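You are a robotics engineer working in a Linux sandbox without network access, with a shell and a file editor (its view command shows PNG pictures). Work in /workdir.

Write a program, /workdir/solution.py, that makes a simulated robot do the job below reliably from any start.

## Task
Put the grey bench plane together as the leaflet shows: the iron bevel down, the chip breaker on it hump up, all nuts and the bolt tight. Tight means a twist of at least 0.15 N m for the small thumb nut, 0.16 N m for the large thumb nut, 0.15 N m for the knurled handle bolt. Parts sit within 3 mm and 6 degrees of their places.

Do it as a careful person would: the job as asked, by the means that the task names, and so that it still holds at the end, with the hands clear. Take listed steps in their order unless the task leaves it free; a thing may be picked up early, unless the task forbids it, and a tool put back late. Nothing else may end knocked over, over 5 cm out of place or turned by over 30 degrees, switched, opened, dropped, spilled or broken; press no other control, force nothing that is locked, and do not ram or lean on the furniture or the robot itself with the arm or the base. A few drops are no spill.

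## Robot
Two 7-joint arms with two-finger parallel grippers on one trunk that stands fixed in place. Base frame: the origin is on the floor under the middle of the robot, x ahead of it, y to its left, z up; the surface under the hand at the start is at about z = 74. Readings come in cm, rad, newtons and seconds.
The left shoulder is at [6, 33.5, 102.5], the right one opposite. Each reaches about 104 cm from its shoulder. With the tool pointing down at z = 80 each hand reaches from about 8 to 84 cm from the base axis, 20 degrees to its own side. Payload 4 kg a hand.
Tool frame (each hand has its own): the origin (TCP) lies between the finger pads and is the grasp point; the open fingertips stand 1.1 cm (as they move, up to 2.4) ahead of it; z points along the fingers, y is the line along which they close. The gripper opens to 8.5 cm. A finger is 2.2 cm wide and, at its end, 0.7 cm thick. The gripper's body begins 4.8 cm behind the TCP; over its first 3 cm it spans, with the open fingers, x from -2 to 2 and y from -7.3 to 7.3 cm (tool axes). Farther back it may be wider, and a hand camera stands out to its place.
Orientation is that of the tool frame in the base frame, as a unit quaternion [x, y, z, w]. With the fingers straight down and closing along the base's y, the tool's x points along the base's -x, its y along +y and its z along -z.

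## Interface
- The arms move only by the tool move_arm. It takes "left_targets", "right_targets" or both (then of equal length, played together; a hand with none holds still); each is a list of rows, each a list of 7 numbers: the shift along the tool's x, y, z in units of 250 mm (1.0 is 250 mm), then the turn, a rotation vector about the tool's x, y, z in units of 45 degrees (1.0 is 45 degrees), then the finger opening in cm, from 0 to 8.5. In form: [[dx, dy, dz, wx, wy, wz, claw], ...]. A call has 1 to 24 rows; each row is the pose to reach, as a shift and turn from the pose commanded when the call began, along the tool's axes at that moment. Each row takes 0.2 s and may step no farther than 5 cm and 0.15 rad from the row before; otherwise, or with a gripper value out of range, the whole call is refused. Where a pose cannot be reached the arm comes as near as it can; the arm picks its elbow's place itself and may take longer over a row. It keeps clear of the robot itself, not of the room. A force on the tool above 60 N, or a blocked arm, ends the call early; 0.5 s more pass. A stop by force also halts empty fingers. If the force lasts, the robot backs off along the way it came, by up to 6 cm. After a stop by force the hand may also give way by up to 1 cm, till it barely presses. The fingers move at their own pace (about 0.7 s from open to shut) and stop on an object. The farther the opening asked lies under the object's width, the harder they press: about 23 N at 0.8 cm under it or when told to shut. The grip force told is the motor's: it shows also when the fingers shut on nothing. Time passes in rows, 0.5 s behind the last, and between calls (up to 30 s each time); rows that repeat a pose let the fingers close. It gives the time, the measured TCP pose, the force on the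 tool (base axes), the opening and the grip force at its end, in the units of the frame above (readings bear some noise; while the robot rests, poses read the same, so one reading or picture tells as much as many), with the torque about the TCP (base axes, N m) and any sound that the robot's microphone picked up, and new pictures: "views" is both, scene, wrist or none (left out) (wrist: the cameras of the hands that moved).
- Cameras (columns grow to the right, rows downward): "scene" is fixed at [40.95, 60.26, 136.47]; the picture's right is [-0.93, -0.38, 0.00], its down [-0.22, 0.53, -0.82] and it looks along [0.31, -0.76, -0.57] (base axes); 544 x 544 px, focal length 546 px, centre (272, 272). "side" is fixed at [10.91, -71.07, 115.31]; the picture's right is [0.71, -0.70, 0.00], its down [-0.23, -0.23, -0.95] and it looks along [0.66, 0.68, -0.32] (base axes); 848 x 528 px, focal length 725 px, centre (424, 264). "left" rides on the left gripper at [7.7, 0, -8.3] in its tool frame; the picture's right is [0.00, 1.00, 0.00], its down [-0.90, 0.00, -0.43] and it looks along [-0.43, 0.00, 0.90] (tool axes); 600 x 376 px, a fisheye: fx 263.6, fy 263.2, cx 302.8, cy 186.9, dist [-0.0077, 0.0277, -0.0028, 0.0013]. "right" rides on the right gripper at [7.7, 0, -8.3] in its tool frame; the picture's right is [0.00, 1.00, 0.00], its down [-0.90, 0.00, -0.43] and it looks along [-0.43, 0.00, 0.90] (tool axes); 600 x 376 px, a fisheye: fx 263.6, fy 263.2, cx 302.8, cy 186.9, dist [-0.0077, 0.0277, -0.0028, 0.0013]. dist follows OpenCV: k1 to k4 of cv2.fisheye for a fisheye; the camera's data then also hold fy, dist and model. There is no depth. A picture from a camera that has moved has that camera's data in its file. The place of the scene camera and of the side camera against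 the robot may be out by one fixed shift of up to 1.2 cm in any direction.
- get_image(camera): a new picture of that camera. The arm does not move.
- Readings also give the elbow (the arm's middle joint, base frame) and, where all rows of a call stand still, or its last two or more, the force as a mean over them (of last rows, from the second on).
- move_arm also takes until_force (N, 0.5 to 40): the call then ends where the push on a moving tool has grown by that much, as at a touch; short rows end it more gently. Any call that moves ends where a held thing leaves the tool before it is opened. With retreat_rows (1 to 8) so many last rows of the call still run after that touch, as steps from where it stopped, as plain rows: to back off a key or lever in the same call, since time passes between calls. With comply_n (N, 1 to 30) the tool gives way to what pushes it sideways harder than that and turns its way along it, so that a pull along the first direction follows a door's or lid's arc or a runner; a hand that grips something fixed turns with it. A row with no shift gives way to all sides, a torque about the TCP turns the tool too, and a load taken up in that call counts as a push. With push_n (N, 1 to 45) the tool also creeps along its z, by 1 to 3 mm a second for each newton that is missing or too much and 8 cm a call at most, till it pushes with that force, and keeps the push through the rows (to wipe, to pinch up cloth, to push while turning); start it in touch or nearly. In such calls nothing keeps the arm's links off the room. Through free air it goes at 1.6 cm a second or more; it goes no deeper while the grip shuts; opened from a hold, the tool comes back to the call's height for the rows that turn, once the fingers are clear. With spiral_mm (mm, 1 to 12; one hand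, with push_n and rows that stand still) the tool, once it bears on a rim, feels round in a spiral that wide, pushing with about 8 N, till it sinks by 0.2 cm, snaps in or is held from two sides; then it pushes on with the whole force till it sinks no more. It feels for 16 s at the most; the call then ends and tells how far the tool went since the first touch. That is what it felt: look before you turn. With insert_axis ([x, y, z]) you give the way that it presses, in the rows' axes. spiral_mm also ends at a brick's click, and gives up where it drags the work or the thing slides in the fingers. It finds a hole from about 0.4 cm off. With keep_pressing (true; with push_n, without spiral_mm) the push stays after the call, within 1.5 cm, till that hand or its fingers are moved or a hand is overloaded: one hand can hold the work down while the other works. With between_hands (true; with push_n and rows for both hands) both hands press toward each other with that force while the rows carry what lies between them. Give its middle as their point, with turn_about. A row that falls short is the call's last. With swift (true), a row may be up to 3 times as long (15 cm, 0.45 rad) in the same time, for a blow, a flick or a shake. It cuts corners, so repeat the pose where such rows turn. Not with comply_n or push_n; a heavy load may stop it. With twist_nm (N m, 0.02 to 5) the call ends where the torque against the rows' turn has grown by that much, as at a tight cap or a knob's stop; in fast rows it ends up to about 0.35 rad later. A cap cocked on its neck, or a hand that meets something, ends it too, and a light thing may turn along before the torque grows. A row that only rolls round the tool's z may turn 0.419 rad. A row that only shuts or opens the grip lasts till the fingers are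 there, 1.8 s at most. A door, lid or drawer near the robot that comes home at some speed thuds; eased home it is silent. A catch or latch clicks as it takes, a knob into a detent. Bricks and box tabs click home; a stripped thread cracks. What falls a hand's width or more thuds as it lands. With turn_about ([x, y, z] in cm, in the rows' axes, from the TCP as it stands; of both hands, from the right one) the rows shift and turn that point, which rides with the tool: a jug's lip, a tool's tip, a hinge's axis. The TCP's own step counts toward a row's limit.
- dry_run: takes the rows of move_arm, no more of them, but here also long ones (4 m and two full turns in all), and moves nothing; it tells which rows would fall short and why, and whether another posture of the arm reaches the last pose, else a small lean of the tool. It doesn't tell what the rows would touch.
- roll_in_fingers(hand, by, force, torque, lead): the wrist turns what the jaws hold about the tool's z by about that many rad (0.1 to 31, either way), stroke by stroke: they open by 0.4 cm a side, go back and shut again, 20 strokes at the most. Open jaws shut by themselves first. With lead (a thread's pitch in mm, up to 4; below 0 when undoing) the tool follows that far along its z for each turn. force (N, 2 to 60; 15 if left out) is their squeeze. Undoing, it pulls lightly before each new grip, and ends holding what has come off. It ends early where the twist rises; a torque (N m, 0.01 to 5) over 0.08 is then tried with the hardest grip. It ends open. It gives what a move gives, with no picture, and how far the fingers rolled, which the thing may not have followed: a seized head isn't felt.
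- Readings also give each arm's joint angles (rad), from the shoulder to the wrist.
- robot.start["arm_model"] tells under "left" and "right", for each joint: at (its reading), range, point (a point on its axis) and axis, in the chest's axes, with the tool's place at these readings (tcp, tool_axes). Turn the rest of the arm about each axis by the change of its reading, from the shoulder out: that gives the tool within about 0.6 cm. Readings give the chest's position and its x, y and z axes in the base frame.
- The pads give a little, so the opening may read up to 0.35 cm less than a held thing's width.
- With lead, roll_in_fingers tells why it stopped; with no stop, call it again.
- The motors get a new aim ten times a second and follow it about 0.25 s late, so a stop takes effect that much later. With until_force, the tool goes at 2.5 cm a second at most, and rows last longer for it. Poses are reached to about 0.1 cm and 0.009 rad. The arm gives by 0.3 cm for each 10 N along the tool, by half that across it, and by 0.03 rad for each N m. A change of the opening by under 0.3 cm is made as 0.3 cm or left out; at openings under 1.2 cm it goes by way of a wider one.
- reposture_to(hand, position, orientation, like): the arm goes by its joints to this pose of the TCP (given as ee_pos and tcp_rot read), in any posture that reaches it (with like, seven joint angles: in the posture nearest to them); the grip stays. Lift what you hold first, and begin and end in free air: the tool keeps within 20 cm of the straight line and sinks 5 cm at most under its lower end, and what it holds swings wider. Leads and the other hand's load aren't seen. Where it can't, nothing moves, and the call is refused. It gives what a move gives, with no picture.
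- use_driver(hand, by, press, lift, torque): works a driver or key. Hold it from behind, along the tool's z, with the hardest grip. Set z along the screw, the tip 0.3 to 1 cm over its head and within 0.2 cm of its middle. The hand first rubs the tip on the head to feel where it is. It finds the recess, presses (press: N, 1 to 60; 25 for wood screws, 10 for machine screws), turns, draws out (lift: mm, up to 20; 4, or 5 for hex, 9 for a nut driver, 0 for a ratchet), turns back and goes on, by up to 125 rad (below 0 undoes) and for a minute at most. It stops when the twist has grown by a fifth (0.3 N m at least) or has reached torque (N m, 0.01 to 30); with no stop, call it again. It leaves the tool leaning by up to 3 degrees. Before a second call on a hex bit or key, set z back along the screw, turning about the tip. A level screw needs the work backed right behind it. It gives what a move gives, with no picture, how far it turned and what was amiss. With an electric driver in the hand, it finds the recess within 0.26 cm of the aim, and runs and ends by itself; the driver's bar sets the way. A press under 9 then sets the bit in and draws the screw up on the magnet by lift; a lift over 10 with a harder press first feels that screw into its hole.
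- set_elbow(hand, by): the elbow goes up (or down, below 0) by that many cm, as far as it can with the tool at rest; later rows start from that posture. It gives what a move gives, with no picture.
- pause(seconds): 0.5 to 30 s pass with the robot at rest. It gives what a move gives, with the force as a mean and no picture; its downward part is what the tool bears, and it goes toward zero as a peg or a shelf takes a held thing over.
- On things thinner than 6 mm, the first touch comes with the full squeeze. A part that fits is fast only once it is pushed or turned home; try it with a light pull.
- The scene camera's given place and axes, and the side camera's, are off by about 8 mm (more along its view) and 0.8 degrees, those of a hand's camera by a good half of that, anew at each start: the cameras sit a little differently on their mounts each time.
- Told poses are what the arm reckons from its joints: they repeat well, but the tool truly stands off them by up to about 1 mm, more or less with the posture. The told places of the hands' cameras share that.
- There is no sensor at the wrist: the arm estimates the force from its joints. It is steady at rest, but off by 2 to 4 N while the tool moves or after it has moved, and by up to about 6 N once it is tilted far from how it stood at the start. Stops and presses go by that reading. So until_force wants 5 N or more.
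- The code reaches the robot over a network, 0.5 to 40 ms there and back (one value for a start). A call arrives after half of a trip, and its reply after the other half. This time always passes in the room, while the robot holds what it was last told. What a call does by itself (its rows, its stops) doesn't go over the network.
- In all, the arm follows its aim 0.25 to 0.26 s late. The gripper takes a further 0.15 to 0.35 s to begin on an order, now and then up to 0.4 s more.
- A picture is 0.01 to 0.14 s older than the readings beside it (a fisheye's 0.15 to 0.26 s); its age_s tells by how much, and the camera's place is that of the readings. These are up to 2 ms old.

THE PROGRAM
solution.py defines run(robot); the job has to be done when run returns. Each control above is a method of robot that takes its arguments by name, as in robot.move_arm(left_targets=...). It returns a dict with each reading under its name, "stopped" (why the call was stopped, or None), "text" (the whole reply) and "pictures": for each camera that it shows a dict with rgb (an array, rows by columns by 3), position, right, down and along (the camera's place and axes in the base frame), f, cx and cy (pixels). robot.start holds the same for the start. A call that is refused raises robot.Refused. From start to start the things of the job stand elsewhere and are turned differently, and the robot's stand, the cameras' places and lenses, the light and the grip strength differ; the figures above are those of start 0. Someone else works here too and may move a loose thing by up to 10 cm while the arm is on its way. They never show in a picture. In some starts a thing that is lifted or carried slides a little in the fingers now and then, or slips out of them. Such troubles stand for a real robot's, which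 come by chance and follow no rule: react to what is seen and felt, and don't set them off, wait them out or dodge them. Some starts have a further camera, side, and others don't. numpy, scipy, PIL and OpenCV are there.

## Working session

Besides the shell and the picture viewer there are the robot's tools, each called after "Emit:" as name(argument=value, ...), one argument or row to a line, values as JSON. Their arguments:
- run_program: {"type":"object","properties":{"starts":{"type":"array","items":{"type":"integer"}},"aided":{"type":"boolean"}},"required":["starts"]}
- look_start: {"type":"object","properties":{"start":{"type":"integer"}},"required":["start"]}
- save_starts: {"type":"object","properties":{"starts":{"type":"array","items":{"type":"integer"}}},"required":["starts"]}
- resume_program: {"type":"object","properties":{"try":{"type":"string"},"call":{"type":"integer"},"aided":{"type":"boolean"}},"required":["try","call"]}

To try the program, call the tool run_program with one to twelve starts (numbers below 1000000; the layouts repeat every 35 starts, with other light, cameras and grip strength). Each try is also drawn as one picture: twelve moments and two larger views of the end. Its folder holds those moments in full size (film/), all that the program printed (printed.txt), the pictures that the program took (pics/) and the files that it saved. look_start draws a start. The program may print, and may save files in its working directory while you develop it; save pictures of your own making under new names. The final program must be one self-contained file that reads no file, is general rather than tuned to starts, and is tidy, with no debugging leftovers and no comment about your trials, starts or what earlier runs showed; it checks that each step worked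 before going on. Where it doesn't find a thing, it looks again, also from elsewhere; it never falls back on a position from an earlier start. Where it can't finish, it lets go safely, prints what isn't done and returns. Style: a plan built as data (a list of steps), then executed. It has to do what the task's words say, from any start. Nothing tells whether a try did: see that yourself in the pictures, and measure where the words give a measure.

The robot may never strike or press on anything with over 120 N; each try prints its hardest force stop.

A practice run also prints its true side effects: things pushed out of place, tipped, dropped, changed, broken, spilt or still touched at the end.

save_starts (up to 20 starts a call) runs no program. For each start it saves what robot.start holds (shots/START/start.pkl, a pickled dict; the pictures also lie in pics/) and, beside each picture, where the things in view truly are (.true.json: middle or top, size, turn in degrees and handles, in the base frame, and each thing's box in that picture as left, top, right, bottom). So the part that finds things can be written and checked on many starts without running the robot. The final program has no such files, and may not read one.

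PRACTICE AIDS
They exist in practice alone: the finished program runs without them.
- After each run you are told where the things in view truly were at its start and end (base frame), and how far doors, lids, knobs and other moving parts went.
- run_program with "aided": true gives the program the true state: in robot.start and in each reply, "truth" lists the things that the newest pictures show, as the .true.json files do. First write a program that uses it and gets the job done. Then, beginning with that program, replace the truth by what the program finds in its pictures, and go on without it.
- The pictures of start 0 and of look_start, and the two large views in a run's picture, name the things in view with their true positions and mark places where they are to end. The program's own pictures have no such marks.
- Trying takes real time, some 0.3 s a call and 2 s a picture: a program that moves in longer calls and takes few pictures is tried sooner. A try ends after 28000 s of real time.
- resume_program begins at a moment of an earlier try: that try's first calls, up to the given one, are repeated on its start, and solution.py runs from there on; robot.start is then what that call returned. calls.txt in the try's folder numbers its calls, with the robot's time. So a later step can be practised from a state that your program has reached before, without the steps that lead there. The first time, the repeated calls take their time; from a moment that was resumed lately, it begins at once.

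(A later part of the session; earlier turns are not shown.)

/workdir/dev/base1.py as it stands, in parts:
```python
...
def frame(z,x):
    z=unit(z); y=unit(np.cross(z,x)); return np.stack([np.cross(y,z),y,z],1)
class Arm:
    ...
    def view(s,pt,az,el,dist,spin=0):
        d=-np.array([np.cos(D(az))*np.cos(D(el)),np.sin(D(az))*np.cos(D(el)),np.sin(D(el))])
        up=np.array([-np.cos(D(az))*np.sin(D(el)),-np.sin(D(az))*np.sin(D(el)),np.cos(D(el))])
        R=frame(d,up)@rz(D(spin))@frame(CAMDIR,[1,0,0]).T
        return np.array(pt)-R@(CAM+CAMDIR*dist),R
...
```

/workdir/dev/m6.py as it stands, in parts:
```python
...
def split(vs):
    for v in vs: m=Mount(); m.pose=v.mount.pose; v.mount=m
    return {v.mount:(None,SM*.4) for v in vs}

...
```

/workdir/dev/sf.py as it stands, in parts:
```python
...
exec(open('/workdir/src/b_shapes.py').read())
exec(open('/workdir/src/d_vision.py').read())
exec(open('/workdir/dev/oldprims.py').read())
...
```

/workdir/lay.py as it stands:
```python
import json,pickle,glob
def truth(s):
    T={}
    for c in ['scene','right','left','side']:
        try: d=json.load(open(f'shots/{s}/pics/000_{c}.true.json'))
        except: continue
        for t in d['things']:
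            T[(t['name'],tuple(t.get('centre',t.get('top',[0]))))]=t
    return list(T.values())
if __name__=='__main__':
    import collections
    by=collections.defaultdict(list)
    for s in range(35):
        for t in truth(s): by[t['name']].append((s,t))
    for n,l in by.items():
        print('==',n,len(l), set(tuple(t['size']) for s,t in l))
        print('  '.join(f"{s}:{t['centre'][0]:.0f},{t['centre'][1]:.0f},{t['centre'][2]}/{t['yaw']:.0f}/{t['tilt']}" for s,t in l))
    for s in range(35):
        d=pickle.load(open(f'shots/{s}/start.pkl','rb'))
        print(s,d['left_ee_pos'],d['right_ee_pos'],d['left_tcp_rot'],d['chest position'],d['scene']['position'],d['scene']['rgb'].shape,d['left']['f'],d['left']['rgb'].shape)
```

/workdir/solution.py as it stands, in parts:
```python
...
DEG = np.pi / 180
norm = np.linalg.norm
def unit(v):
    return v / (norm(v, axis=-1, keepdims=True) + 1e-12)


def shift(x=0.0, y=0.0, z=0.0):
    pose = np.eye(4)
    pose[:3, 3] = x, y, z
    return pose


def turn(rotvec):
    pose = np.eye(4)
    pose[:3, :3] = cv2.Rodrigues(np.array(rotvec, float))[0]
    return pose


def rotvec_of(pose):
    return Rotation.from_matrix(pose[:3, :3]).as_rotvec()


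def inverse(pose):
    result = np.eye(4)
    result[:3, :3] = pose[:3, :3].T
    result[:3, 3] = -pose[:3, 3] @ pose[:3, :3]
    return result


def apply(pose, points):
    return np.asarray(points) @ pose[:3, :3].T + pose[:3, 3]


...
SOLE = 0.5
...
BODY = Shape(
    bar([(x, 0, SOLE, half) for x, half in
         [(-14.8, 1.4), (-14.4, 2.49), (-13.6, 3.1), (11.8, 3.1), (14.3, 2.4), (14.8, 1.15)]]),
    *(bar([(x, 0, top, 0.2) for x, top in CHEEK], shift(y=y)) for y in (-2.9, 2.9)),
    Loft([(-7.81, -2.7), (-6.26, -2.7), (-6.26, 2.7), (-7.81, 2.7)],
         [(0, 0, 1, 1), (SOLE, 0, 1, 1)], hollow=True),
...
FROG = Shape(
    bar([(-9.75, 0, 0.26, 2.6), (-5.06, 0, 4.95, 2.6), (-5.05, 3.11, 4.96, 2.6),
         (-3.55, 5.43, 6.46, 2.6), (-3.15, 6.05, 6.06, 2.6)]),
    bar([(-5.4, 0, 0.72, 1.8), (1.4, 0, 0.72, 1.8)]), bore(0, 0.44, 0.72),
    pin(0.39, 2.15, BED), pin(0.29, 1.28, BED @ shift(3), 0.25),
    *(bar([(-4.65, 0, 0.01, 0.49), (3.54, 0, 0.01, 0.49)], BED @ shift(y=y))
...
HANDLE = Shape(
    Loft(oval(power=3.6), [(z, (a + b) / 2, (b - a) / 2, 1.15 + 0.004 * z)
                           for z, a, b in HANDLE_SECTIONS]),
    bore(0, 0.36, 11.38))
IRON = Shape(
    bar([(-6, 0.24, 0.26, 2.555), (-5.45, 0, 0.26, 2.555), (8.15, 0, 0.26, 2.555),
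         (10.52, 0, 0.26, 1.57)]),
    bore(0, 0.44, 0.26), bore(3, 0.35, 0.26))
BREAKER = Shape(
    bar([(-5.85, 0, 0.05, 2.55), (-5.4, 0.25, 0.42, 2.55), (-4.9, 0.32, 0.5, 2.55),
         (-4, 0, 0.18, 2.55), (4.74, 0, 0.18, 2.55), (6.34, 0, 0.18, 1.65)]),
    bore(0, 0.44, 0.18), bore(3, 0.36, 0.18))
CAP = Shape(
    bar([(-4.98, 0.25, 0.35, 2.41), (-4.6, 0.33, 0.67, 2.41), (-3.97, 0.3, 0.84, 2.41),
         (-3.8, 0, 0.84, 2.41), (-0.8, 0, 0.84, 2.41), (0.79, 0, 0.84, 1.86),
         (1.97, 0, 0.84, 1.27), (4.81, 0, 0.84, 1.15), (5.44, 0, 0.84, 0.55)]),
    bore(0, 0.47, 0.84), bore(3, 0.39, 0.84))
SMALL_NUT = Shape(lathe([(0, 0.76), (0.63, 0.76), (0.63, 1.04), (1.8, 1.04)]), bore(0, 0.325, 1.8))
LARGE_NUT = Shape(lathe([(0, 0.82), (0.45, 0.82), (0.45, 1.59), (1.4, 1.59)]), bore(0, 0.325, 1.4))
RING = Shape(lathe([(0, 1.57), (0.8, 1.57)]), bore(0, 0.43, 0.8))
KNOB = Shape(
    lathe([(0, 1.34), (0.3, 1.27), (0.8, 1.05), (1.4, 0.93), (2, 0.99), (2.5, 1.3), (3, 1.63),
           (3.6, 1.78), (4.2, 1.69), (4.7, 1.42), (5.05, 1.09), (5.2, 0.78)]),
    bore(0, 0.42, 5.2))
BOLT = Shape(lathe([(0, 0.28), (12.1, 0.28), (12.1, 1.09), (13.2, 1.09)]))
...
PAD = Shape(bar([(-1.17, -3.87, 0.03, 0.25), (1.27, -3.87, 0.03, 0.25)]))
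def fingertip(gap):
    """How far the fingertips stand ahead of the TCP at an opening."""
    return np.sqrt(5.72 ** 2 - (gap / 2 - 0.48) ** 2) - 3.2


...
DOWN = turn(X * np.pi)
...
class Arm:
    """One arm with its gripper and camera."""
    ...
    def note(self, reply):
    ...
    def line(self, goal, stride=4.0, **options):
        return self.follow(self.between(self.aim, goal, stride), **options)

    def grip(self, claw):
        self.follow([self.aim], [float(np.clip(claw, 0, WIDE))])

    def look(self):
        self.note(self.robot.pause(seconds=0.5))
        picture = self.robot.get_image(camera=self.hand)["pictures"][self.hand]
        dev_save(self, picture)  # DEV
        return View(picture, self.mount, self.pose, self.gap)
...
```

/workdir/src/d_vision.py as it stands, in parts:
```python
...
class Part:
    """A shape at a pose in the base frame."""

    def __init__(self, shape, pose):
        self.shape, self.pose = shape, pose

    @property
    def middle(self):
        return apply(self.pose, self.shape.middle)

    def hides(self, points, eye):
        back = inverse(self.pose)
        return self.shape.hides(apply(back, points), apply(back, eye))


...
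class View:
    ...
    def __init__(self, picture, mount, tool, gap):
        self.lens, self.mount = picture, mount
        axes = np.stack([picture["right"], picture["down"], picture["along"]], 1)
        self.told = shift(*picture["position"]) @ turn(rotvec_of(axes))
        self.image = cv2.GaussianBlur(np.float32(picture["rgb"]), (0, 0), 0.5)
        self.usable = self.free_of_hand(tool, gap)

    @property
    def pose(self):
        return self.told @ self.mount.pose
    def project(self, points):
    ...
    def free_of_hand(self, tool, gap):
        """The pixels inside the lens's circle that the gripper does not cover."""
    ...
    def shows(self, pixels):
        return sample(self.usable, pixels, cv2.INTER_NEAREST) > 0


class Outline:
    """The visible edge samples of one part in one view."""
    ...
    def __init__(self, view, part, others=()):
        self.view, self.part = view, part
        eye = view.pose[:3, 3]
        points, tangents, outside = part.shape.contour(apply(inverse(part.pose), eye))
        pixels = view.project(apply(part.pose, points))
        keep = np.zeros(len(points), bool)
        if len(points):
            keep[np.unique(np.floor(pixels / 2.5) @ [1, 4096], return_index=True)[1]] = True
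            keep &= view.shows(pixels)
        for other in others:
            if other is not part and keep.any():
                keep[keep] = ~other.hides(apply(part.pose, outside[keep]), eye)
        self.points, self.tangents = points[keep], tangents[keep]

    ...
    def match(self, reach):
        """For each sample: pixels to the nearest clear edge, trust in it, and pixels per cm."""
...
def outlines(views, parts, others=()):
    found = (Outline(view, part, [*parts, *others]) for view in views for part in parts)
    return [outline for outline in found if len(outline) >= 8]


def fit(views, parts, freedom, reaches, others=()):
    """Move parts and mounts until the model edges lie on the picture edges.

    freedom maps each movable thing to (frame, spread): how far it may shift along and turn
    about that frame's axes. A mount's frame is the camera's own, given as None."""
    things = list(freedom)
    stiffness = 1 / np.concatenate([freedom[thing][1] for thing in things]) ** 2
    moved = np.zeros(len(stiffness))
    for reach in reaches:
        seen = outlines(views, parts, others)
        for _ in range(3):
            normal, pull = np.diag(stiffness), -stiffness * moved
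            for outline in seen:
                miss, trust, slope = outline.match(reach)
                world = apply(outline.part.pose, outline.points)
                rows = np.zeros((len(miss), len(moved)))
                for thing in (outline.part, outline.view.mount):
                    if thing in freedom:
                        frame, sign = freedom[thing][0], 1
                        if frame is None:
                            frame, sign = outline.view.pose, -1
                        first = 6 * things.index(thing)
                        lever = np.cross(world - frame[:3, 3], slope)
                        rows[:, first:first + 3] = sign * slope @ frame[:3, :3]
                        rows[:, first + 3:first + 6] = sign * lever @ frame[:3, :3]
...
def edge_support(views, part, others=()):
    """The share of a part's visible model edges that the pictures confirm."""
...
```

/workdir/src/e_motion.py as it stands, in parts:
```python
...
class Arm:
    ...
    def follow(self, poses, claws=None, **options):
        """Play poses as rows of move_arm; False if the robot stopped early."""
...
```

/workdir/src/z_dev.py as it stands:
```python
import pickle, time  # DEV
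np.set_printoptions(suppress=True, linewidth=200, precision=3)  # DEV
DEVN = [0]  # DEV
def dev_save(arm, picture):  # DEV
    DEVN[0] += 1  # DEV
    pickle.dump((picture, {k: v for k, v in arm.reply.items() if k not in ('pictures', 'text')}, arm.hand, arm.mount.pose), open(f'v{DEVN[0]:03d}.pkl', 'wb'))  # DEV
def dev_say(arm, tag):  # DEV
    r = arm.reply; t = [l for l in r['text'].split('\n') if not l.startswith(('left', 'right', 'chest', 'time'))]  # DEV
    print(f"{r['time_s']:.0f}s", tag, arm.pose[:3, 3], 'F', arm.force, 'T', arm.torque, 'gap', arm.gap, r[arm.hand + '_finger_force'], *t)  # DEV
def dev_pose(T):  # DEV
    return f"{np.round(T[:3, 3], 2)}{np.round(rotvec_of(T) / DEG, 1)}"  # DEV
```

View /workdir/start0/pics/000_scene.png

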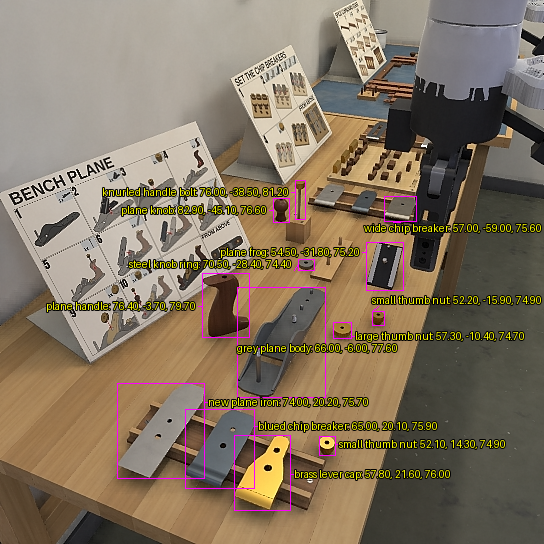

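```bash
cd /workdir; python3 -c "
from lay import truth
for s in range(35):
    T=truth(s); o=[]
    for k in ['body','frog','plane handle','plane knob','ring','large','small']:
        for t in T:
            if k in t['name']: o.append(f\"{k.split()[-1][:2]} {t['centre'][0]:.0f},{t['centre'][1]:.0f}\"+(f\"/{t['yaw']:.0f}\" if k in('body','plane handle') else ''))
    print(s,'|'.join(o))
"; sed -n 1,12p runs/008_start3/calls.txt; head -c 1500 runs/008_start3/printed.txt
```

```text
0 bo 66,-6/-90|fr 54,-32|ha 76,-4/47|kn 83,-45|ri 70,-28|la 57,-10|sm 52,14|sm 52,-16
1 bo 60,-6/73|fr 40,-27|ha 43,-12/-92|kn 68,-40|ri 35,2|la 49,35|sm 47,-15|sm 68,-30
2 bo 48,-4/-104|fr 40,-32|ha 68,-33/-16|kn 65,-11|ri 30,-31|la 63,-2|sm 35,-9|sm 48,-27
3 bo 58,-3/173|fr 50,-27|ha 46,-15/-140|kn 78,-18|ri 68,-25|la 64,13|sm 73,-13|sm 62,-15
4 bo 61,9/-90|fr 50,-17|ha 62,-30/148|kn 74,-1|ri 50,14|la 74,11|sm 67,14|sm 46,-1
5 bo 52,5/-101|fr 44,-22|ha 66,-20/-157|kn 64,-36|ri 40,-4|la 58,39|sm 41,7|sm 61,-2
6 bo 60,-1/-178|fr 44,-27|ha 74,-26/1|kn 64,-43|ri 58,-14|la 41,-10|sm 39,4|sm 60,9
7 bo 51,17/-90|fr 50,-12|ha 77,15/-112|kn 58,-26|ri 69,20|la 68,27|sm 59,-2|sm 66,11
8 bo 70,-4/-59|fr 50,-32|ha 53,6/-162|kn 78,-27|ri 51,-2|la 55,-18|sm 72,-22|sm 44,7
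9 bo 62,21/-3|fr 44,-17|ha 64,-8/99|kn 51,-23|ri 57,-4|la 38,29|sm 41,2|sm 64,2
10 bo 69,14/-95|fr 50,-12|ha 70,-7/129|kn 79,-16|ri 45,15|la 47,23|sm 57,30|sm 51,4
11 bo 56,12/-91|fr 44,-12|ha 62,-7/3|kn 60,-29|ri 65,4|la 66,24|sm 65,14|sm 46,23
12 bo 66,7/-3|fr 50,-27|ha 55,-11/-175|kn 64,-10|ri 78,-15|la 44,29|sm 48,9|sm 56,-30
13 bo 62,-5/-87|fr 50,-32|ha 54,5/76|kn 69,-28|ri 50,-5|la 74,8|sm 73,-19|sm 70,-4
14 bo 50,-3/-102|fr 40,-27|ha 53,-22/-179|kn 66,-3|ri 65,-19|la 41,34|sm 64,4|sm 40,-15
15 bo 64,-10/75|fr 50,-32|ha 48,-4/4|kn 89,-28|ri 78,-28|la 53,-20|sm 45,14|sm 56,-32
16 bo 60,6/-18|fr 50,-17|ha 68,-9/157|kn 68,-32|ri 75,-16|la 44,37|sm 67,21|sm 54,22
17 bo 68,-0/179|fr 54,-27|ha 77,-42/175|kn 86,-20|ri 75,-20|la 64,15|sm 55,-9|sm 55,8
18 bo 62,3/-74|fr 54,-22|ha 50,6/2|kn 74,-10|ri 77,4|la 50,-5|sm 51,21|sm 51,-11
19 bo 57,-5/-92|fr 44,-32|ha 77,-49/-103|kn 75,-22|ri 61,-46|la 42,-15|sm 47,-2|sm 49,-12
20 bo 70,-2/-83|fr 44,-27|ha 54,1/-140|kn 52,-27|ri 57,-13|la 46,-12|sm 47,2|sm 60,-18
21 bo 63,4/-97|fr 50,-22|ha 73,-18/100|kn 65,-22|ri 72,-6|la 52,-2|sm 52,11|sm 73,8
22 bo 63,5/-12|fr 50,-27|ha 65,-8/-117|kn 76,-44|ri 59,-18|la 77,22|sm 73,-4|sm 44,-3
23 bo 68,15/88|fr 40,-32|ha 42,6/-70|kn 73,-35|ri 36,-21|la 35,-16|sm 56,-13|sm 50,-0
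24 bo 55,8/-88|fr 44,-17|ha 63,-33/80|kn 40,10|ri 39,18|la 67,3|sm 48,9|sm 47,17
25 bo 55,-4/-78|fr 44,-27|ha 42,-15/60|kn 66,-8|ri 71,5|la 72,18|sm 66,5|sm 39,-32
26 bo 65,7/-91|fr 54,-22|ha 79,8/72|kn 73,-11|ri 58,9|la 51,-4|sm 56,-4|sm 72,17
27 bo 55,6/-95|fr 44,-22|ha 43,-7/126|kn 66,-36|ri 43,-7|la 46,11|sm 75,5|sm 69,2
28 bo 77,12/88|fr 50,-22|ha 55,-38/-46|kn 75,-36|ri 54,10|la 58,-2|sm 73,-14|sm 55,-11
29 bo 51,-1/-93|fr 44,-27|ha 63,-6/-76|kn 65,-27|ri 39,-10|la 39,-1|sm 43,14|sm 42,7
30 bo 72,5/-94|fr 50,-22|ha 56,-26/-78|kn 51,-6|ri 58,5|la 49,19|sm 49,9|sm 79,-12
31 bo 48,-0/-82|fr 40,-27|ha 71,-13/6|kn 67,-4|ri 58,-11|la 34,12|sm 33,-20|sm 54,-37
32 bo 61,-6/-17|fr 50,-32|ha 61,-46/-69|kn 85,-37|ri 58,5|la 50,29|sm 59,-20|sm 79,-19
33 bo 47,11/-179|fr 40,-17|ha 65,11/95|kn 70,-27|ri 56,-7|la 44,3|sm 54,18|sm 35,26
34 bo 49,20/-11|fr 40,-12|ha 44,14/-161|kn 75,-17|ri 45,6|la 69,33|sm 55,0|sm 67,16
1 5.4 s move_arm
2 7.3 s move_arm
3 8.1 s set_elbow
4 13.5 s move_arm
5 14.6 s move_arm
6 15.4 s set_elbow
7 16.2 s move_arm
8 17.7 s move_arm
9 21.9 s move_arm
10 22.8 s move_arm
11 23.5 s move_arm
12 24.7 s move_arm
[-1.154  0.052 -0.541  1.705  0.026  1.393  0.106] (np.float64(48.6904460952795), np.float64(0.0018966257329735901), np.float64(1.3929348412141087), np.float64(-0.11471319255361745))
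8s elbow [ 32.01 -52.   108.02] F [ 0.2  0.1 -1.1] T [-0.02  0.3  -0.07] gap 8.53 0.1
[-1.152  0.051 -0.543  1.705  0.026  1.391  0.106] (np.float64(48.627699795221595), np.float64(0.0007267269050582086), np.float64(1.390260248867742), np.float64(-0.1160820510315054))
[ 0.66   0.49   0.248  1.541 -0.129  1.129 -0.382] (np.float64(53.56136789258653), np.float64(-0.002162223032656727), np.float64(1.1255553195066283), np.float64(-0.5076986024474647))
15s elbow [48.03 10.   95.01] F [0.3 0.1 0.4] T [-0.18 -0.04  0.2 ] gap 8.53 0.1
[ 0.658  0.49   0.248  1.541 -0.129  1.129 -0.382] (np.float64(53.57699942024086), np.float64(-0.002165030741425399), np.float64(1.125814499536546), np.float64(-0.5094927030466442))
18s above [48.   12.09 78.01] F [ 0.5 -0.1 -0.3] T [0.01 0.04 0.17] gap 8.53 0.1
22s touch 1.1018019480213166 [48.02 12.03 75.12] F [-0.9 -0.2 -0.4] T [-0.13 -0.23  0.19] gap 8.53 0.2 stopped in row 18 (left hand): the force on the tool changed by as much as was asked; the commanded pose now lies on the row's line, as far along as the tool got
23s still [48.02 12.02 75.13] F [-0.9 -0.2 -0.7] T [-0.12 -0.23  0.2 ] gap 8.53 0.0
24s up1 [47.99 12.02 76.09] F [ 0.9 -0.7 -2.7] T [-0.01  0.19 -0.07] gap 8.53 0.0
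26s above [48.   11.98 78.06] F [ 0.9  1.  -1.3] T [-0.35  0.14 -0.1 ] gap 5.13 0.0
28s to
```

```bash
cd /workdir; python3 - <<'EOF'
import re
p='src/d_vision.py'; s=open(p).read()
s=s.replace('''    """A shape at a pose in the base frame."""

    def __init__(self, shape, pose):
        self.shape, self.pose = shape, pose
''','''    """A shape that lies on the bench or rides on a carrier: a hand or another part."""

    def __init__(self, shape, place, carrier=None):
        self.shape, self.place, self.carrier = shape, place, carrier

    @property
    def pose(self):
        return self.carrier.pose @ self.place if self.carrier else self.place

    @pose.setter
    def pose(self, pose):
        self.place = inverse(self.carrier.pose) @ pose if self.carrier else pose

    def ride_on(self, carrier):
        pose, self.carrier = self.pose, carrier
        self.pose = pose

    def lineage(self):
        return [self, *self.carrier.lineage()] if isinstance(self.carrier, Part) else [self]
''')
s=s.replace('''        self.usable = self.free_of_hand(tool, gap)
''','''        self.usable = self.free_of_hand(tool, gap)
        self.pads = [Part(PAD, tool @ shift(0, side * (gap / 2 + 0.27), fingertip(gap)))
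                     for side in (-1, 1)]
''')
s=s.replace('''            keep &= view.shows(pixels)
''','''            keep &= view.shows(pixels) | (part in view.pads)
''')
s=s.replace('''        seen = outlines(views, parts, others)
        for _ in range(3):''','''        seen = outlines(views, parts, others)
        seen += [Outline(view, pad) for view in views if view.mount in freedom for pad in view.pads]
        for _ in range(3):''')
s=s.replace("for thing in (outline.part, outline.view.mount):","for thing in (*outline.part.lineage(), outline.view.mount):")
open(p,'w').write(s)
EOF
cat > dev/x0.py <<'EOF'
def at(x,y,z,yaw): return shift(x,y,z)@turn(Z*yaw*DEG)
def from_truth(truth):
    P={}
    for t in truth:
        x,y,z=t['centre']; n=t['name']; w=t['yaw']; f=t['foot_top_z'][0]
        if 'body' in n: P['body']=Part(BODY,at(x,y,74,w))
        elif 'frog' in n: P['frog']=Part(FROG,at(x,y,z-1.2,w)@shift(4.6))
        elif 'plane handle' in n: P['handle']=Part(HANDLE,at(x,y,f,w)@shift(-.1))
        elif 'iron' in n: P['iron']=Part(IRON,at(x,y,f,w)@shift(-2.3))
        elif 'blued' in n: P['breaker']=Part(BREAKER,at(x,y,f,w)@shift(-.28))
        elif 'lever cap' in n: P['cap']=Part(CAP,at(x,y,f,w)@shift(-.2))
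        elif 'ring' in n: P['ring']=Part(RING,at(x,y,f,0))
        elif 'plane knob' in n: P['knob']=Part(KNOB,at(x,y,f,0))
        elif 'bolt' in n: P['bolt']=Part(BOLT,at(x,y,f,0))
        elif 'large' in n: P['large']=Part(LARGE_NUT,at(x,y,f,0))
        elif 'small' in n: P['nut2' if 'nut1' in P else 'nut1']=Part(SMALL_NUT,at(x,y,f,0))
    return P
def overlay(v,parts,others=(),k=2,name=None):
    os_=outlines([v],parts,others)
    im=cv2.resize((255*(v.lens['rgb'][...,::-1]/255)**.7).astype(np.uint8),None,fx=k,fy=k,interpolation=cv2.INTER_CUBIC)
    for o in os_:
        m,t,_=o.match(1.5)
        for q,mm,tt in zip(v.project(apply(o.part.pose,o.points)),m,t):
            cv2.circle(im,tuple(np.rint((q+.5)*k-.5).astype(int)),1,(0,255,0) if tt>.3 and abs(mm)<1.2 else (0,0,255),-1)
    cv2.imwrite(f'o{DEVN[0]:03d}.jpg',im)
def tr(robot,arm,*keys):
    r=robot.get_image(camera=arm.hand)
    for t in r.get('truth') or []:
        if any(k in t['name'] for k in keys): print('  T',{k:v for k,v in t.items() if k not in('size','box')})
FLAT=np.array([1,1,.03,1e-3,1e-3,.1]); MOUNT=np.array([.5,.5,.7,.01,.01,.01])
def yawed(a): return turn(Z*a*DEG)@DOWN
def over(A,goal,z=100):
    if A.aim[2,3]<z: A.line(shift(z=z-A.aim[2,3])@A.aim)
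    A.line(shift(z=max(0,z-goal[2,3]))@goal); A.note(A.robot.set_elbow(hand=A.hand,by=20)); A.aim=A.pose; A.line(goal)
def calibrate(A,P):
    b=P['body']; vs=[]; c=b.pose[:3,3]; az=np.degrees(np.arctan2(*(c-A.shoulder)[1::-1]))
    for a,z in ((-90,100),(0,92),(90,100)):
        A.line(shift(*c[:2]-8*unit(c-A.shoulder)[:2],z)@yawed(az+a)); vs.append(A.look())
    fit(vs,[b],{b:(b.pose,FLAT),A.mount:(None,MOUNT)},[16,10,6,3,2,1.5],P.values())
    print('mount',dev_pose(A.mount.pose),dev_pose(b.pose),edge_support(vs,b,P.values())); overlay(vs[-1],[b])
def park(A): over(A,shift(32,52*A.side,106)@DOWN)
def pick(A,P,n,G,w,open_=None,up=8):
    p=P[n]; vs=[]; A.claw=open_ or min(8.5,w+2.5); tool=lambda: p.pose@G@shift(z=-fingertip(w))
    over(A,tool()@shift(z=-12)); vs.append(A.look())
    sp=np.array([1,1,.1,.005,.005,.1 if n in('frog','handle','iron','breaker','cap') else 1e-4])
    fit(vs,[p],{p:(p.pose,sp)},[8,4,2,1.5],P.values()); print(n,dev_pose(p.pose),edge_support(vs,p,P.values()))
    A.line(tool()@shift(z=-4.5)); vs.append(A.look())
    fit(vs,[p],{p:(p.pose,sp)},[4,2,1.5],P.values()); print(n,dev_pose(p.pose),edge_support(vs,p,P.values())); overlay(vs[-1],[p])
    A.line(tool(),1); dev_say(A,'at'); A.grip(0); dev_say(A,'grip'); p.ride_on(A)
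    A.line(shift(z=up)@A.aim,1.5); dev_say(A,'lift')
def hover(A,P,n,base,seat,h,z=100,extra=()):
    p=P[n]; b=P[base]; rnd=n not in('frog','handle','iron','breaker','cap')
    def goal(): return b.pose@seat@shift(z=h)@inverse(p.place)
    if z: over(A,goal(),z)
    else: A.line(goal(),1)
    for i in range(4):
        v=A.look(); old=p.place; ob=b.pose; B=P['body']
        on=[q for q in P.values() if B in q.lineage() and q.shape in (BODY,FROG) or q is b]
        fr={p:(p.pose,np.array([.2,.1,.04,.01,.02,1e-4 if rnd else .01])),B:(shift(*(b.pose@seat)[:3,3]),np.array([.2,.2,.1,.003,.003,.02]))}
        if b is not B: fr[b]=(b.pose,np.array([.1,.1,.003,.001,.001,.02]))
        fit([v],[p,*on],fr,[6,3,2,1.5],P.values()); overlay(v,[p,*on],P.values())
        e=inverse(b.pose@seat@shift(z=h))@p.pose
        print('hover err',dev_pose(e),'dheld',dev_pose(inverse(old)@p.place),'dbase',dev_pose(inverse(ob)@b.pose),round(edge_support([v],p,P.values()),2),round(edge_support([v],b,P.values()),2))
        if norm(e[:2,3])<.03 and norm(rotvec_of(e))<.012: break
        A.line(goal()@inverse(A.pose)@A.aim,1)
def save(name,L,R,P):
    pickle.dump((L.mount.pose,R.mount.pose,{k:(p.place,getattr(p.carrier,'hand',None) or next((j for j in P if P[j] is p.carrier),None)) for k,p in P.items()}),open(name+'.pkl','wb')); print('SAVED',name,max(L.reply['time_s'],R.reply['time_s']))
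SH=dict(body=BODY,frog=FROG,handle=HANDLE,iron=IRON,breaker=BREAKER,cap=CAP,ring=RING,knob=KNOB,bolt=BOLT,large=LARGE_NUT,nut1=SMALL_NUT,nut2=SMALL_NUT)
def restore(robot,blob):
    L=Arm(robot,'left'); R=Arm(robot,'right'); L.mount.pose,R.mount.pose,d=pickle.loads(blob)
    P={k:Part(SH[k],v[0]) for k,v in d.items()}
    for k,v in d.items():
        P[k].carrier={'left':L,'right':R,None:None,**P}[v[1]]
    for A in (L,R): A.claw=0 if robot.start[A.hand+'_finger_force']>5 else min(8.5,A.gap)
    return L,R,P
EOF
cat > dev/mk.sh <<'EOF'
#!/bin/bash
# usage: mk.sh exp.py [state.pkl]
cd /workdir; cat src/[a-e]_*.py src/z_dev.py dev/x0.py > solution.py
[ -n "$2" ] && python3 -c "print('BLOB=',repr(open('$2','rb').read()))" >> solution.py
cat $1 >> solution.py; python3 -m py_compile solution.py
EOF
chmod +x dev/mk.sh
cat > /tmp/e.py <<'EOF'
def run(robot):
    L=Arm(robot,'left'); R=Arm(robot,'right'); P=from_truth(robot.start['truth']); print(list(P))
    park(L); calibrate(R,P); park(R); calibrate(L,P)
    P={**from_truth(robot.get_image(camera='scene')['truth']),**P}
    pick(L,P,'frog',shift(-4.6,0,3.6)@DOWN,5.2)
    hover(L,P,'frog','body',shift(3.6,0,SOLE),5)
    hover(L,P,'frog','body',shift(3.6,0,SOLE),2,0)
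    L.line(shift(z=-2.3)@L.aim,.3,until_force=6); dev_say(L,'down'); print(dev_pose(inverse(P['body'].pose)@P['frog'].pose))
    P['frog'].ride_on(P['body']); L.grip(6.5); L.line(shift(z=8)@L.aim); tr(robot,L,'frog','body')
    pick(L,P,'nut1',shift(z=.5)@DOWN,2.08)
    hover(L,P,'nut1','body',shift(3.6,0,2.1),1)
    save('s1',L,R,P)
    L.line(shift(z=-1.6)@L.aim,.15,until_force=6); dev_say(L,'down'); print(dev_pose(inverse(P['body'].pose)@P['nut1'].pose)); L.look(); tr(robot,L,'small')
EOF
dev/mk.sh /tmp/e.py
```

```text
(no output)
```

Emit:
run_program(
  starts=[11],
  aided=true,
)

```text
start 11: the program ran to its end; ended at 129 s after 103 calls; force stops 0; side effects: np nut frog is still touched; picture: runs/009_start11/film.png
truly, at the start (base frame, cm): grey plane body middle [55.5, 11.9, 77.6], turned -91.0 degrees; plane frog middle [44.5, -11.8, 75.2], turned -90.0 degrees; plane handle middle [62.4, -6.6, 79.7], turned 3.0 degrees; new plane iron middle [64.0, 40.2, 75.7], turned -90.0 degrees; blued chip breaker middle [55.0, 40.1, 75.9], turned -90.0 degrees; brass lever cap middle [45.7, 38.2, 76.0], turned -96.0 degrees; steel knob ring middle [65.3, 3.5, 74.4], turned 109.0 degrees; plane knob middle [60.1, -29.1, 76.6], turned 110.0 degrees; small thumb nut middle [64.7, 13.7, 74.9], turned 32.0 degrees; knurled handle bolt middle [66.0, -18.5, 81.2], turned -90.0 degrees; large thumb nut middle [65.8, 23.8, 74.7], turned 136.0 degrees; small thumb nut middle [46.2, 22.7, 74.9], turned -104.0 degrees; narrow chip breaker middle [56.0, -39.0, 75.6], turned -90.0 degrees; wide chip breaker middle [47.0, -39.0, 75.6], turned -90.0 degrees; medium chip breaker middle [65.0, -39.0, 75.6], turned -90.0 degrees; plane leaflet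 middle [86.1, 27.2, 87.3], turned -105.0 degrees
truly, at the end (base frame, cm): grey plane body middle [55.5, 11.9, 77.6], turned -91.0 degrees; plane frog middle [55.5, 12.8, 75.7], turned -91.0 degrees; plane handle middle [62.4, -6.6, 79.7], turned 3.0 degrees; new plane iron middle [64.0, 40.2, 75.7], turned -90.0 degrees; blued chip breaker middle [55.0, 40.1, 75.9], turned -90.0 degrees; brass lever cap middle [45.7, 38.2, 76.0], turned -96.0 degrees; steel knob ring middle [65.3, 3.5, 74.4], turned 109.0 degrees; plane knob middle [60.1, -29.1, 76.6], turned 110.0 degrees; small thumb nut middle [55.5, 8.3, 76.9], turned -58.0 degrees; knurled handle bolt middle [66.0, -18.5, 81.2], turned -90.0 degrees; large thumb nut middle [65.8, 23.8, 74.7], turned 136.0 degrees; small thumb nut middle [46.2, 22.7, 74.9], turned -104.0 degrees; plane leaflet middle [86.1, 27.2, 87.3], turned -105.0 degrees; wide chip breaker middle [47.0, -39.0, 75.6], turned -90.0 degrees; narrow chip breaker middle [56.0, -39.0, 75.6], turned -90.0 degrees
[-0.  -0.1 -0.1] dbase [-0.02 -0.03  0.02][-0. -0.  0.] 0.65 0.79
hover err [ 0.01 -0.08  0.03][-0.  -0.1 -0.2] dheld [-0.   -0.02 -0.  ][-0.  -0.1  0.1] dbase [-0.01 -0.01 -0.03][-0.  0.  0.] 0.39 0.77
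hover err [ 0.01 -0.04 -0.  ][ 0.  -0.3  0.1] dheld [ 0.04 -0.    0.  ][-0.  -0.1 -0.2] dbase [0.04 0.02 0.  ][0. 0. 0.] 0.42 0.8
hover err [-0.04  0.05 -0.  ][-0.2  0.1  0.2] dheld [-0.02 -0.01  0.  ][ 0.  -0.   0.1] dbase [-0.03 -0.02 -0.01][0. 0. 0.] 0.38 0.8
hover err [-0.03 -0.03 -0.03][-0.1  0.1  0.1] dheld [ 0.    0.02 -0.  ][ 0.1 -0.  -0.1] dbase [ 0.03  0.   -0.01][ 0.  0. -0.] 0.37 0.79
91s down [55.52 12.86 80.15] F [0.5 0.  0.3] T [-0.2   0.01  0.12] gap 5.21 36.7 stopped in row 8 (left hand): the force on the tool changed by as much as was asked; the commanded pose now lies on the row's line, as far along as the tool got
[3.66 0.02 0.49][ 0.2 -0.1 -0.4]
  T {'name': 'grey plane body', 'centre': [55.5, 11.9, 77.6], 'yaw': -91.0, 'tilt': 0, 'foot_top_z': [74.0, 81.2]}
  T {'name': 'plane frog', 'centre': [55.5, 12.9, 75.7], 'yaw': -91.0, 'tilt': 45, 'foot_top_z': [68.9, 82.5]}
nut1 [64.67 13.7  73.99][-0. -0. -0.] 0.71340144
nut1 [64.65 13.69 74.  ][-0. -0. -0.] 0.702488
106s at [64.63 13.77 76.94] F [0.6 0.7 1.7] T [-0.26  0.23  0.  ] gap 4.56 0.0
108s grip [64.64 13.77 76.98] F [0.6 0.7 1.8] T [-0.3   0.22  0.02] gap 2.08 37.0
109s lift [64.67 13.78 84.96] F [ 1.3 -0.1  0.5] T [-0.12  0.22  0.1 ] gap 2.08 36.8
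hover err [ 0.08 -0.02 -0.03][-0.1  0.2 -0. ] dheld [-0.01  0.05  0.  ][-0.1  0.2  0. ] dbase [-0.02 -0.01  0.01][-0. -0. -0.] 0.8 0.76
hover err [-0.   -0.04 -0.02][-0.1  0.3 -0.1] dheld [-0.  0.  0.][-0.   0.1 -0. ] dbase [ 0.02 -0.01  0.  ][-0. -0.  0.] 0.77 0.75
hover err [-0.03  0.06  0.05][ 0.1 -0.1 -0.1] dheld [ 0.02 -0.01  0.  ][ 0.   0.1 -0. ] dbase [-0. -0.  0.][-0. -0. -0.] 0.78 0.75
hover err [ 0.   -0.06  0.05][-0.4 -0.  -0.1] dheld [0.01 0.03 0.  ][-0.   0.2  0. ] dbase [ 0.    0.02 -0.01][-0. -0.  0.] 0.77 0.77
SAVED s1 125.2
128s down [55.43  8.39 78.95] F [0.  0.5 1.9] T [-0.12  0.09  0.12] gap 2.08 36.8 stopped in row 11 (left hand): the force on the tool changed by as much as was asked; the commanded pose now lies on the row's line, as far along as the tool got
[3.62 0.01 1.98][ 0.1  0.1 -0.1]
  T {'name': 'small thumb nut', 'centre': [55.5, 8.3, 76.9], 'yaw': -58.0, 'tilt': 0, 'foot_top_z': [76.0, 77.8]}
  T {'name': 'small thumb nut', 'centre': [46.2, 22.7, 74.9], 'yaw': -104.0, 'tilt': 0, 'foot_top_z': [74.0, 75.8]}
```

```bash
cd /workdir/runs/009_start11; head -c 2500 printed.txt; ls; tail -8 calls.txt; python3 -c "
import cv2,numpy as np,glob
f=sorted(glob.glob('o*.jpg')); print(f)
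ims=[cv2.imread(x)[:,150:1050] for x in (f[2],f[8],f[-5],f[-1])]
cv2.imwrite('/tmp/a.png',np.vstack([np.hstack(ims[:2]),np.hstack(ims[2:])]))"
```

```text
['body', 'frog', 'handle', 'iron', 'breaker', 'cap', 'ring', 'knob', 'nut1', 'bolt', 'large', 'nut2']
mount [-0.17 -0.19 -0.17][-0.   0.1  0.6] [55.54 11.83 74.  ][ -0.   -0.  -90.7] 0.8605765
mount [ 0.02 -0.13 -0.51][0.3 0.2 0.3] [55.44 11.94 74.  ][ -0.   -0.  -90.4] 0.74678785
frog [ 44.51 -16.35  73.98][ -0.1   0.  -90. ] 0.7667292
frog [ 44.48 -16.33  73.94][ -0.1  -0.  -89.9] 0.79141724
61s at [ 44.47 -11.8   79.63] F [ 0.8 -0.2 -0.1] T [-0.09  0.07  0.18] gap 7.73 0.1
63s grip [ 44.49 -11.8   79.62] F [0.3 0.2 0.6] T [0.   0.04 0.21] gap 5.21 36.9
65s lift [ 44.47 -11.76  87.62] F [ 1.3  2.2 -3.2] T [-0.46  0.18  0.05] gap 5.21 36.1
hover err [-0.01 -0.05 -0.02][0.1 0.1 0.1] dheld [0.02 0.01 0.01][ 0.1  0.2 -0. ] dbase [-0.    0.04  0.01][-0.  -0.1 -0. ] 0.61 0.74
hover err [ 0.02 -0.05 -0.02][0.2 0.3 0.1] dheld [0. 0. 0.][0.  0.2 0. ] dbase [-0.03  0.    0.  ][-0.  -0.1  0. ] 0.6 0.77
hover err [ 0.01  0.06 -0.03][-0.2  0.1  0.2] dheld [-0.04  0.01  0.  ][0.1 0.1 0.1] dbase [0.01 0.01 0.02][-0.  0. -0.] 0.61 0.73
hover err [ 0.02 -0.06  0.06][ 0.   0.  -0.3] dheld [ 0.03 -0.01  0.01][-0.  -0.1 -0.1] dbase [-0.02 -0.03  0.02][-0. -0.  0.] 0.65 0.79
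hover err [ 0.01 -0.08  0.03][-0.  -0.1 -0.2] dheld [-0.   -0.02 -0.  ][-0.  -0.1  0.1] dbase [-0.01 -0.01 -0.03][-0.  0.  0.] 0.39 0.77
hover err [ 0.01 -0.04 -0.  ][ 0.  -0.3  0.1] dheld [ 0.04 -0.    0.  ][-0.  -0.1 -0.2] dbase [0.04 0.02 0.  ][0. 0. 0.] 0.42 0.8
hover err [-0.04  0.05 -0.  ][-0.2  0.1  0.2] dheld [-0.02 -0.01  0.  ][ 0.  -0.   0.1] dbase [-0.03 -0.02 -0.01][0. 0. 0.] 0.38 0.8
hover err [-0.03 -0.03 -0.03][-0.1  0.1  0.1] dheld [ 0.    0.02 -0.  ][ 0.1 -0.  -0.1] dbase [ 0.03  0.   -0.01][ 0.  0. -0.] 0.37 0.79
91s down [55.52 12.86 80.15] F [0.5 0.  0.3] T [-0.2   0.01  0.12] gap 5.21 36.7 stopped in row 8 (left hand): the force on the tool changed by as much as was asked; the commanded pose now lies on the row's line, as far along as the tool got
[3.66 0.02 0.49][ 0.2 -0.1 -0.4]
  T {'name': 'grey plane body', 'centre': [55.5, 11.9, 77.6], 'yaw': -91.0, 'tilt': 0, 'foot_top_z': [74.0, 81.2]}
  T {'name': 'plane frog', 'centre': [55.5, 12.9, 75.7], 'yaw': -91.0, 'tilt': 45, 'foot_top_z': [68.9, 82.5]}
nut1 [64.67 13.7  73.99][-0. -0. -0.] 0.71340144
nut1 [64.65 13.69 74.  ][-0. -0. -0.] 0.702488
106s at [64.63 13.77 76.94] F [0.6 0.7 1.7] T [-0.26  0.23  0.  ] gap 4.56 0.0
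108s grip [64.64 13.77 76.98] F [0.6 0.7 1.8] T [-0.3   0.22  0.02] gap 2.08 37.0
109s lift [64.67 13.78 84.96] calls.txt
film
film.png
o003.jpg
o006.jpg
o008.jpg
o009.jpg
o010.jpg
o011.jpg
o012.jpg
o013.jpg
o014.jpg
o015.jpg
o016.jpg
o018.jpg
o019.jpg
o020.jpg
o021.jpg
o022.jpg
pics
printed.txt
s1.pkl
solution.py
v001.pkl
v002.pkl
v003.pkl
v004.pkl
v005.pkl
v006.pkl
v007.pkl
v008.pkl
v009.pkl
v010.pkl
v011.pkl
v012.pkl
v013.pkl
v014.pkl
v015.pkl
v016.pkl
v017.pkl
v018.pkl
v019.pkl
v020.pkl
v021.pkl
v022.pkl
v023.pkl
96 123.1 s move_arm
97 124.1 s pause
98 124.1 s get_image
99 125.2 s move_arm
100 127.9 s move_arm
101 129.0 s pause
102 129.0 s get_image
103 129.1 s get_image
['o003.jpg', 'o006.jpg', 'o008.jpg', 'o009.jpg', 'o010.jpg', 'o011.jpg', 'o012.jpg', 'o013.jpg', 'o014.jpg', 'o015.jpg', 'o016.jpg', 'o018.jpg', 'o019.jpg', 'o020.jpg', 'o021.jpg', 'o022.jpg']
```

View /tmp/a.png

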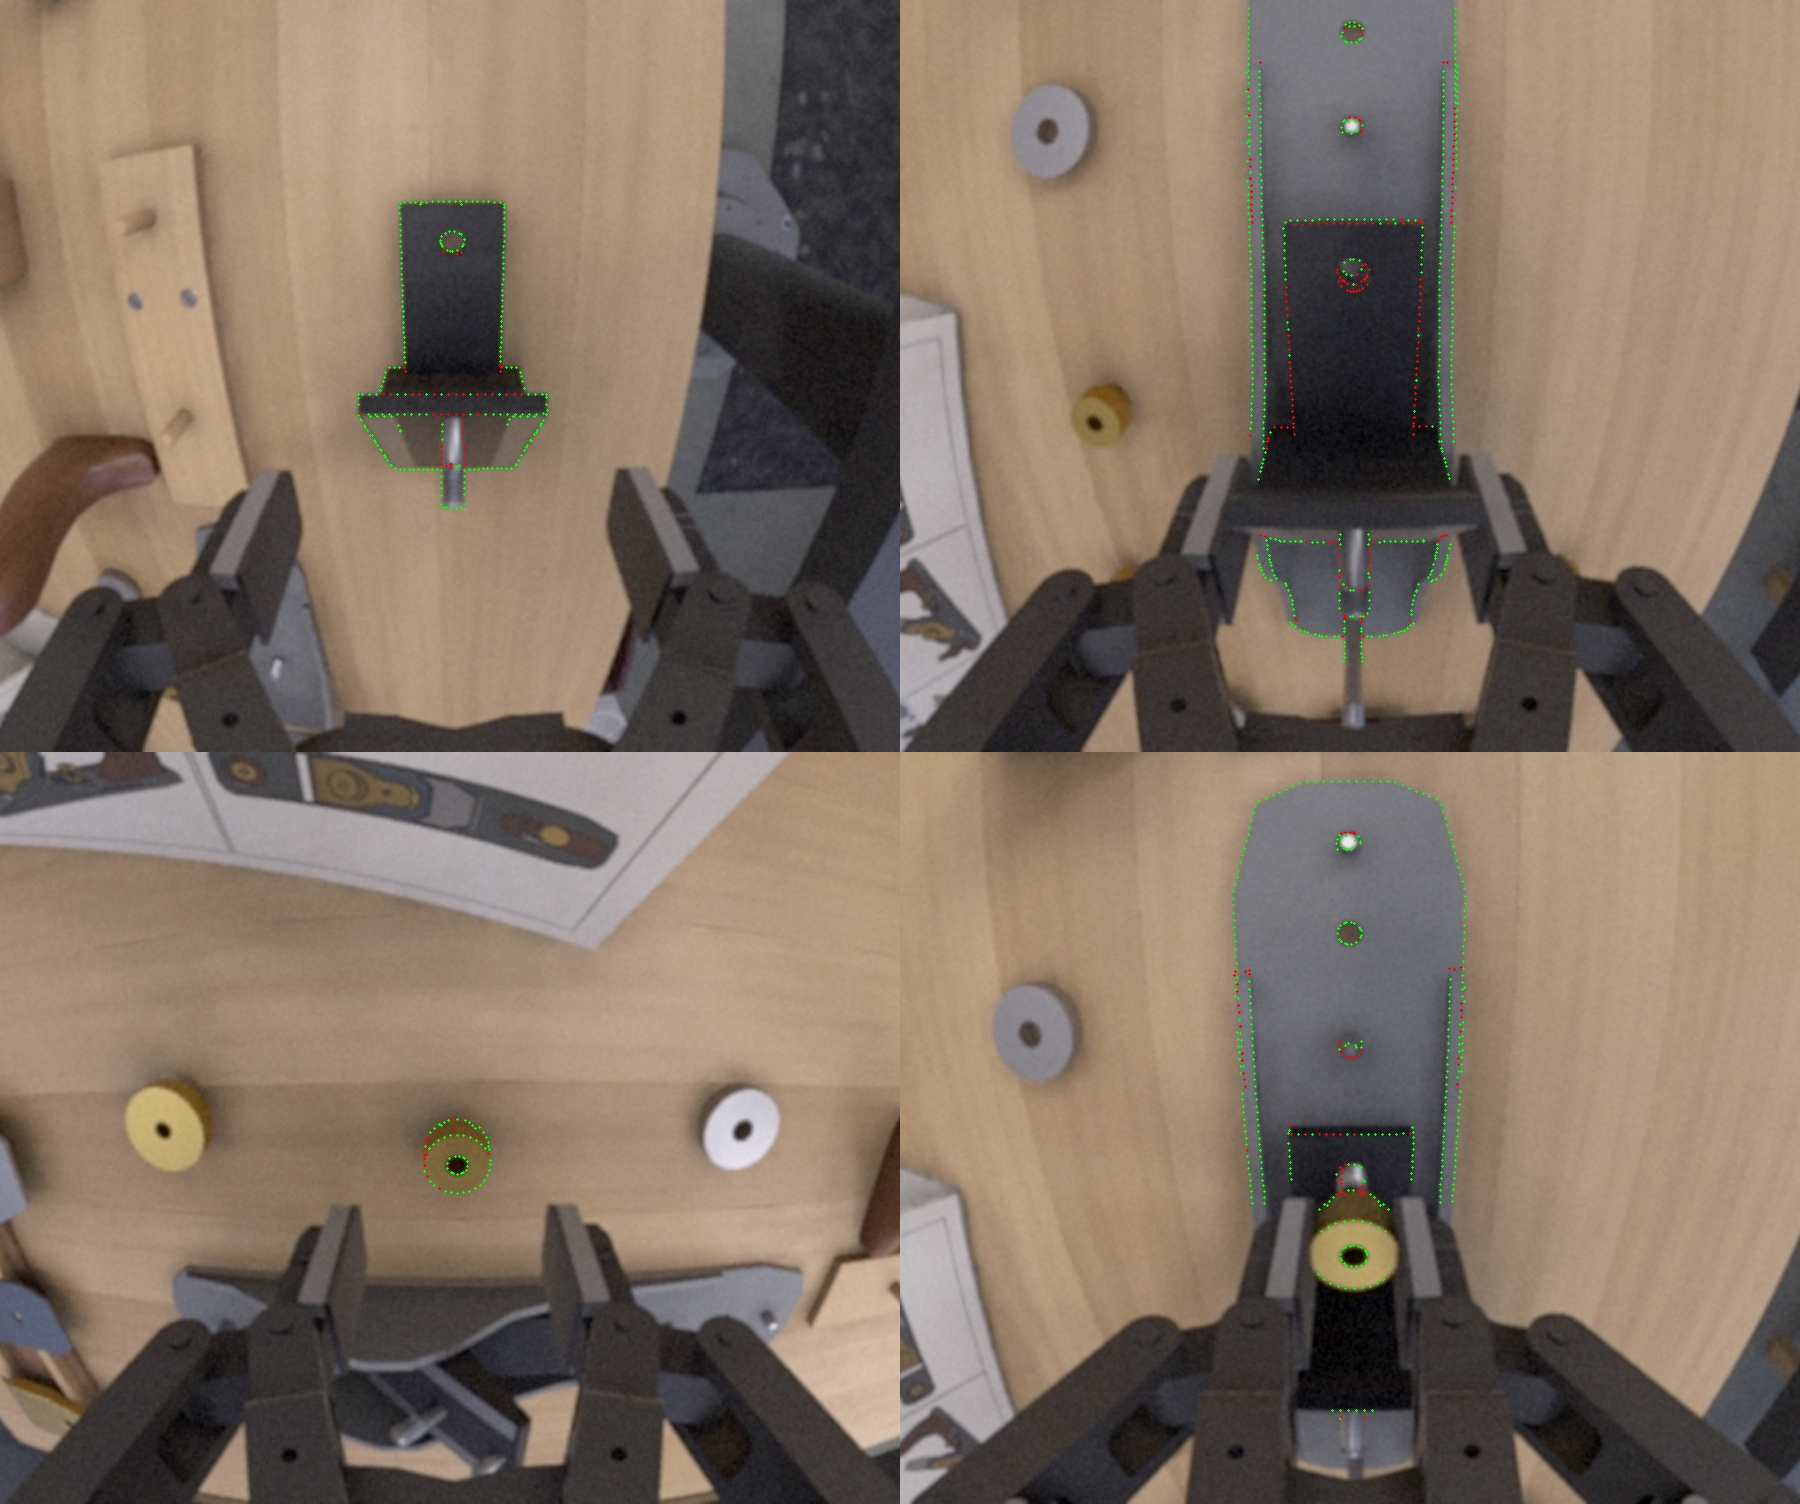

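```bash
cd /workdir; cat > /tmp/e.py <<'EOF'
def run(robot):
    L,R,P=restore(robot,BLOB); n=P['nut1']; A=L
    c=A.pose
    def rollto(a,**kw):
        now=rotvec_of(inverse(c)@A.aim)[2]; k=int(abs(a-now)/.14)+1
        return A.follow([A.aim@turn(Z*(a-now)*(i+1)/k) for i in range(k)],**kw)
    for i in range(12):
        rollto(.33,push_n=6,twist_nm=.1); dev_say(A,f's{i}'); A.aim=A.pose
        A.grip(2.8); rollto(-.33); A.grip(0)
        if i%3==0: dev_say(A,'  regrip'); tr(robot,A,'small')
    A.look()
EOF
dev/mk.sh /tmp/e.py runs/009_start11/s1.pkl
```

```text
(no output)
```

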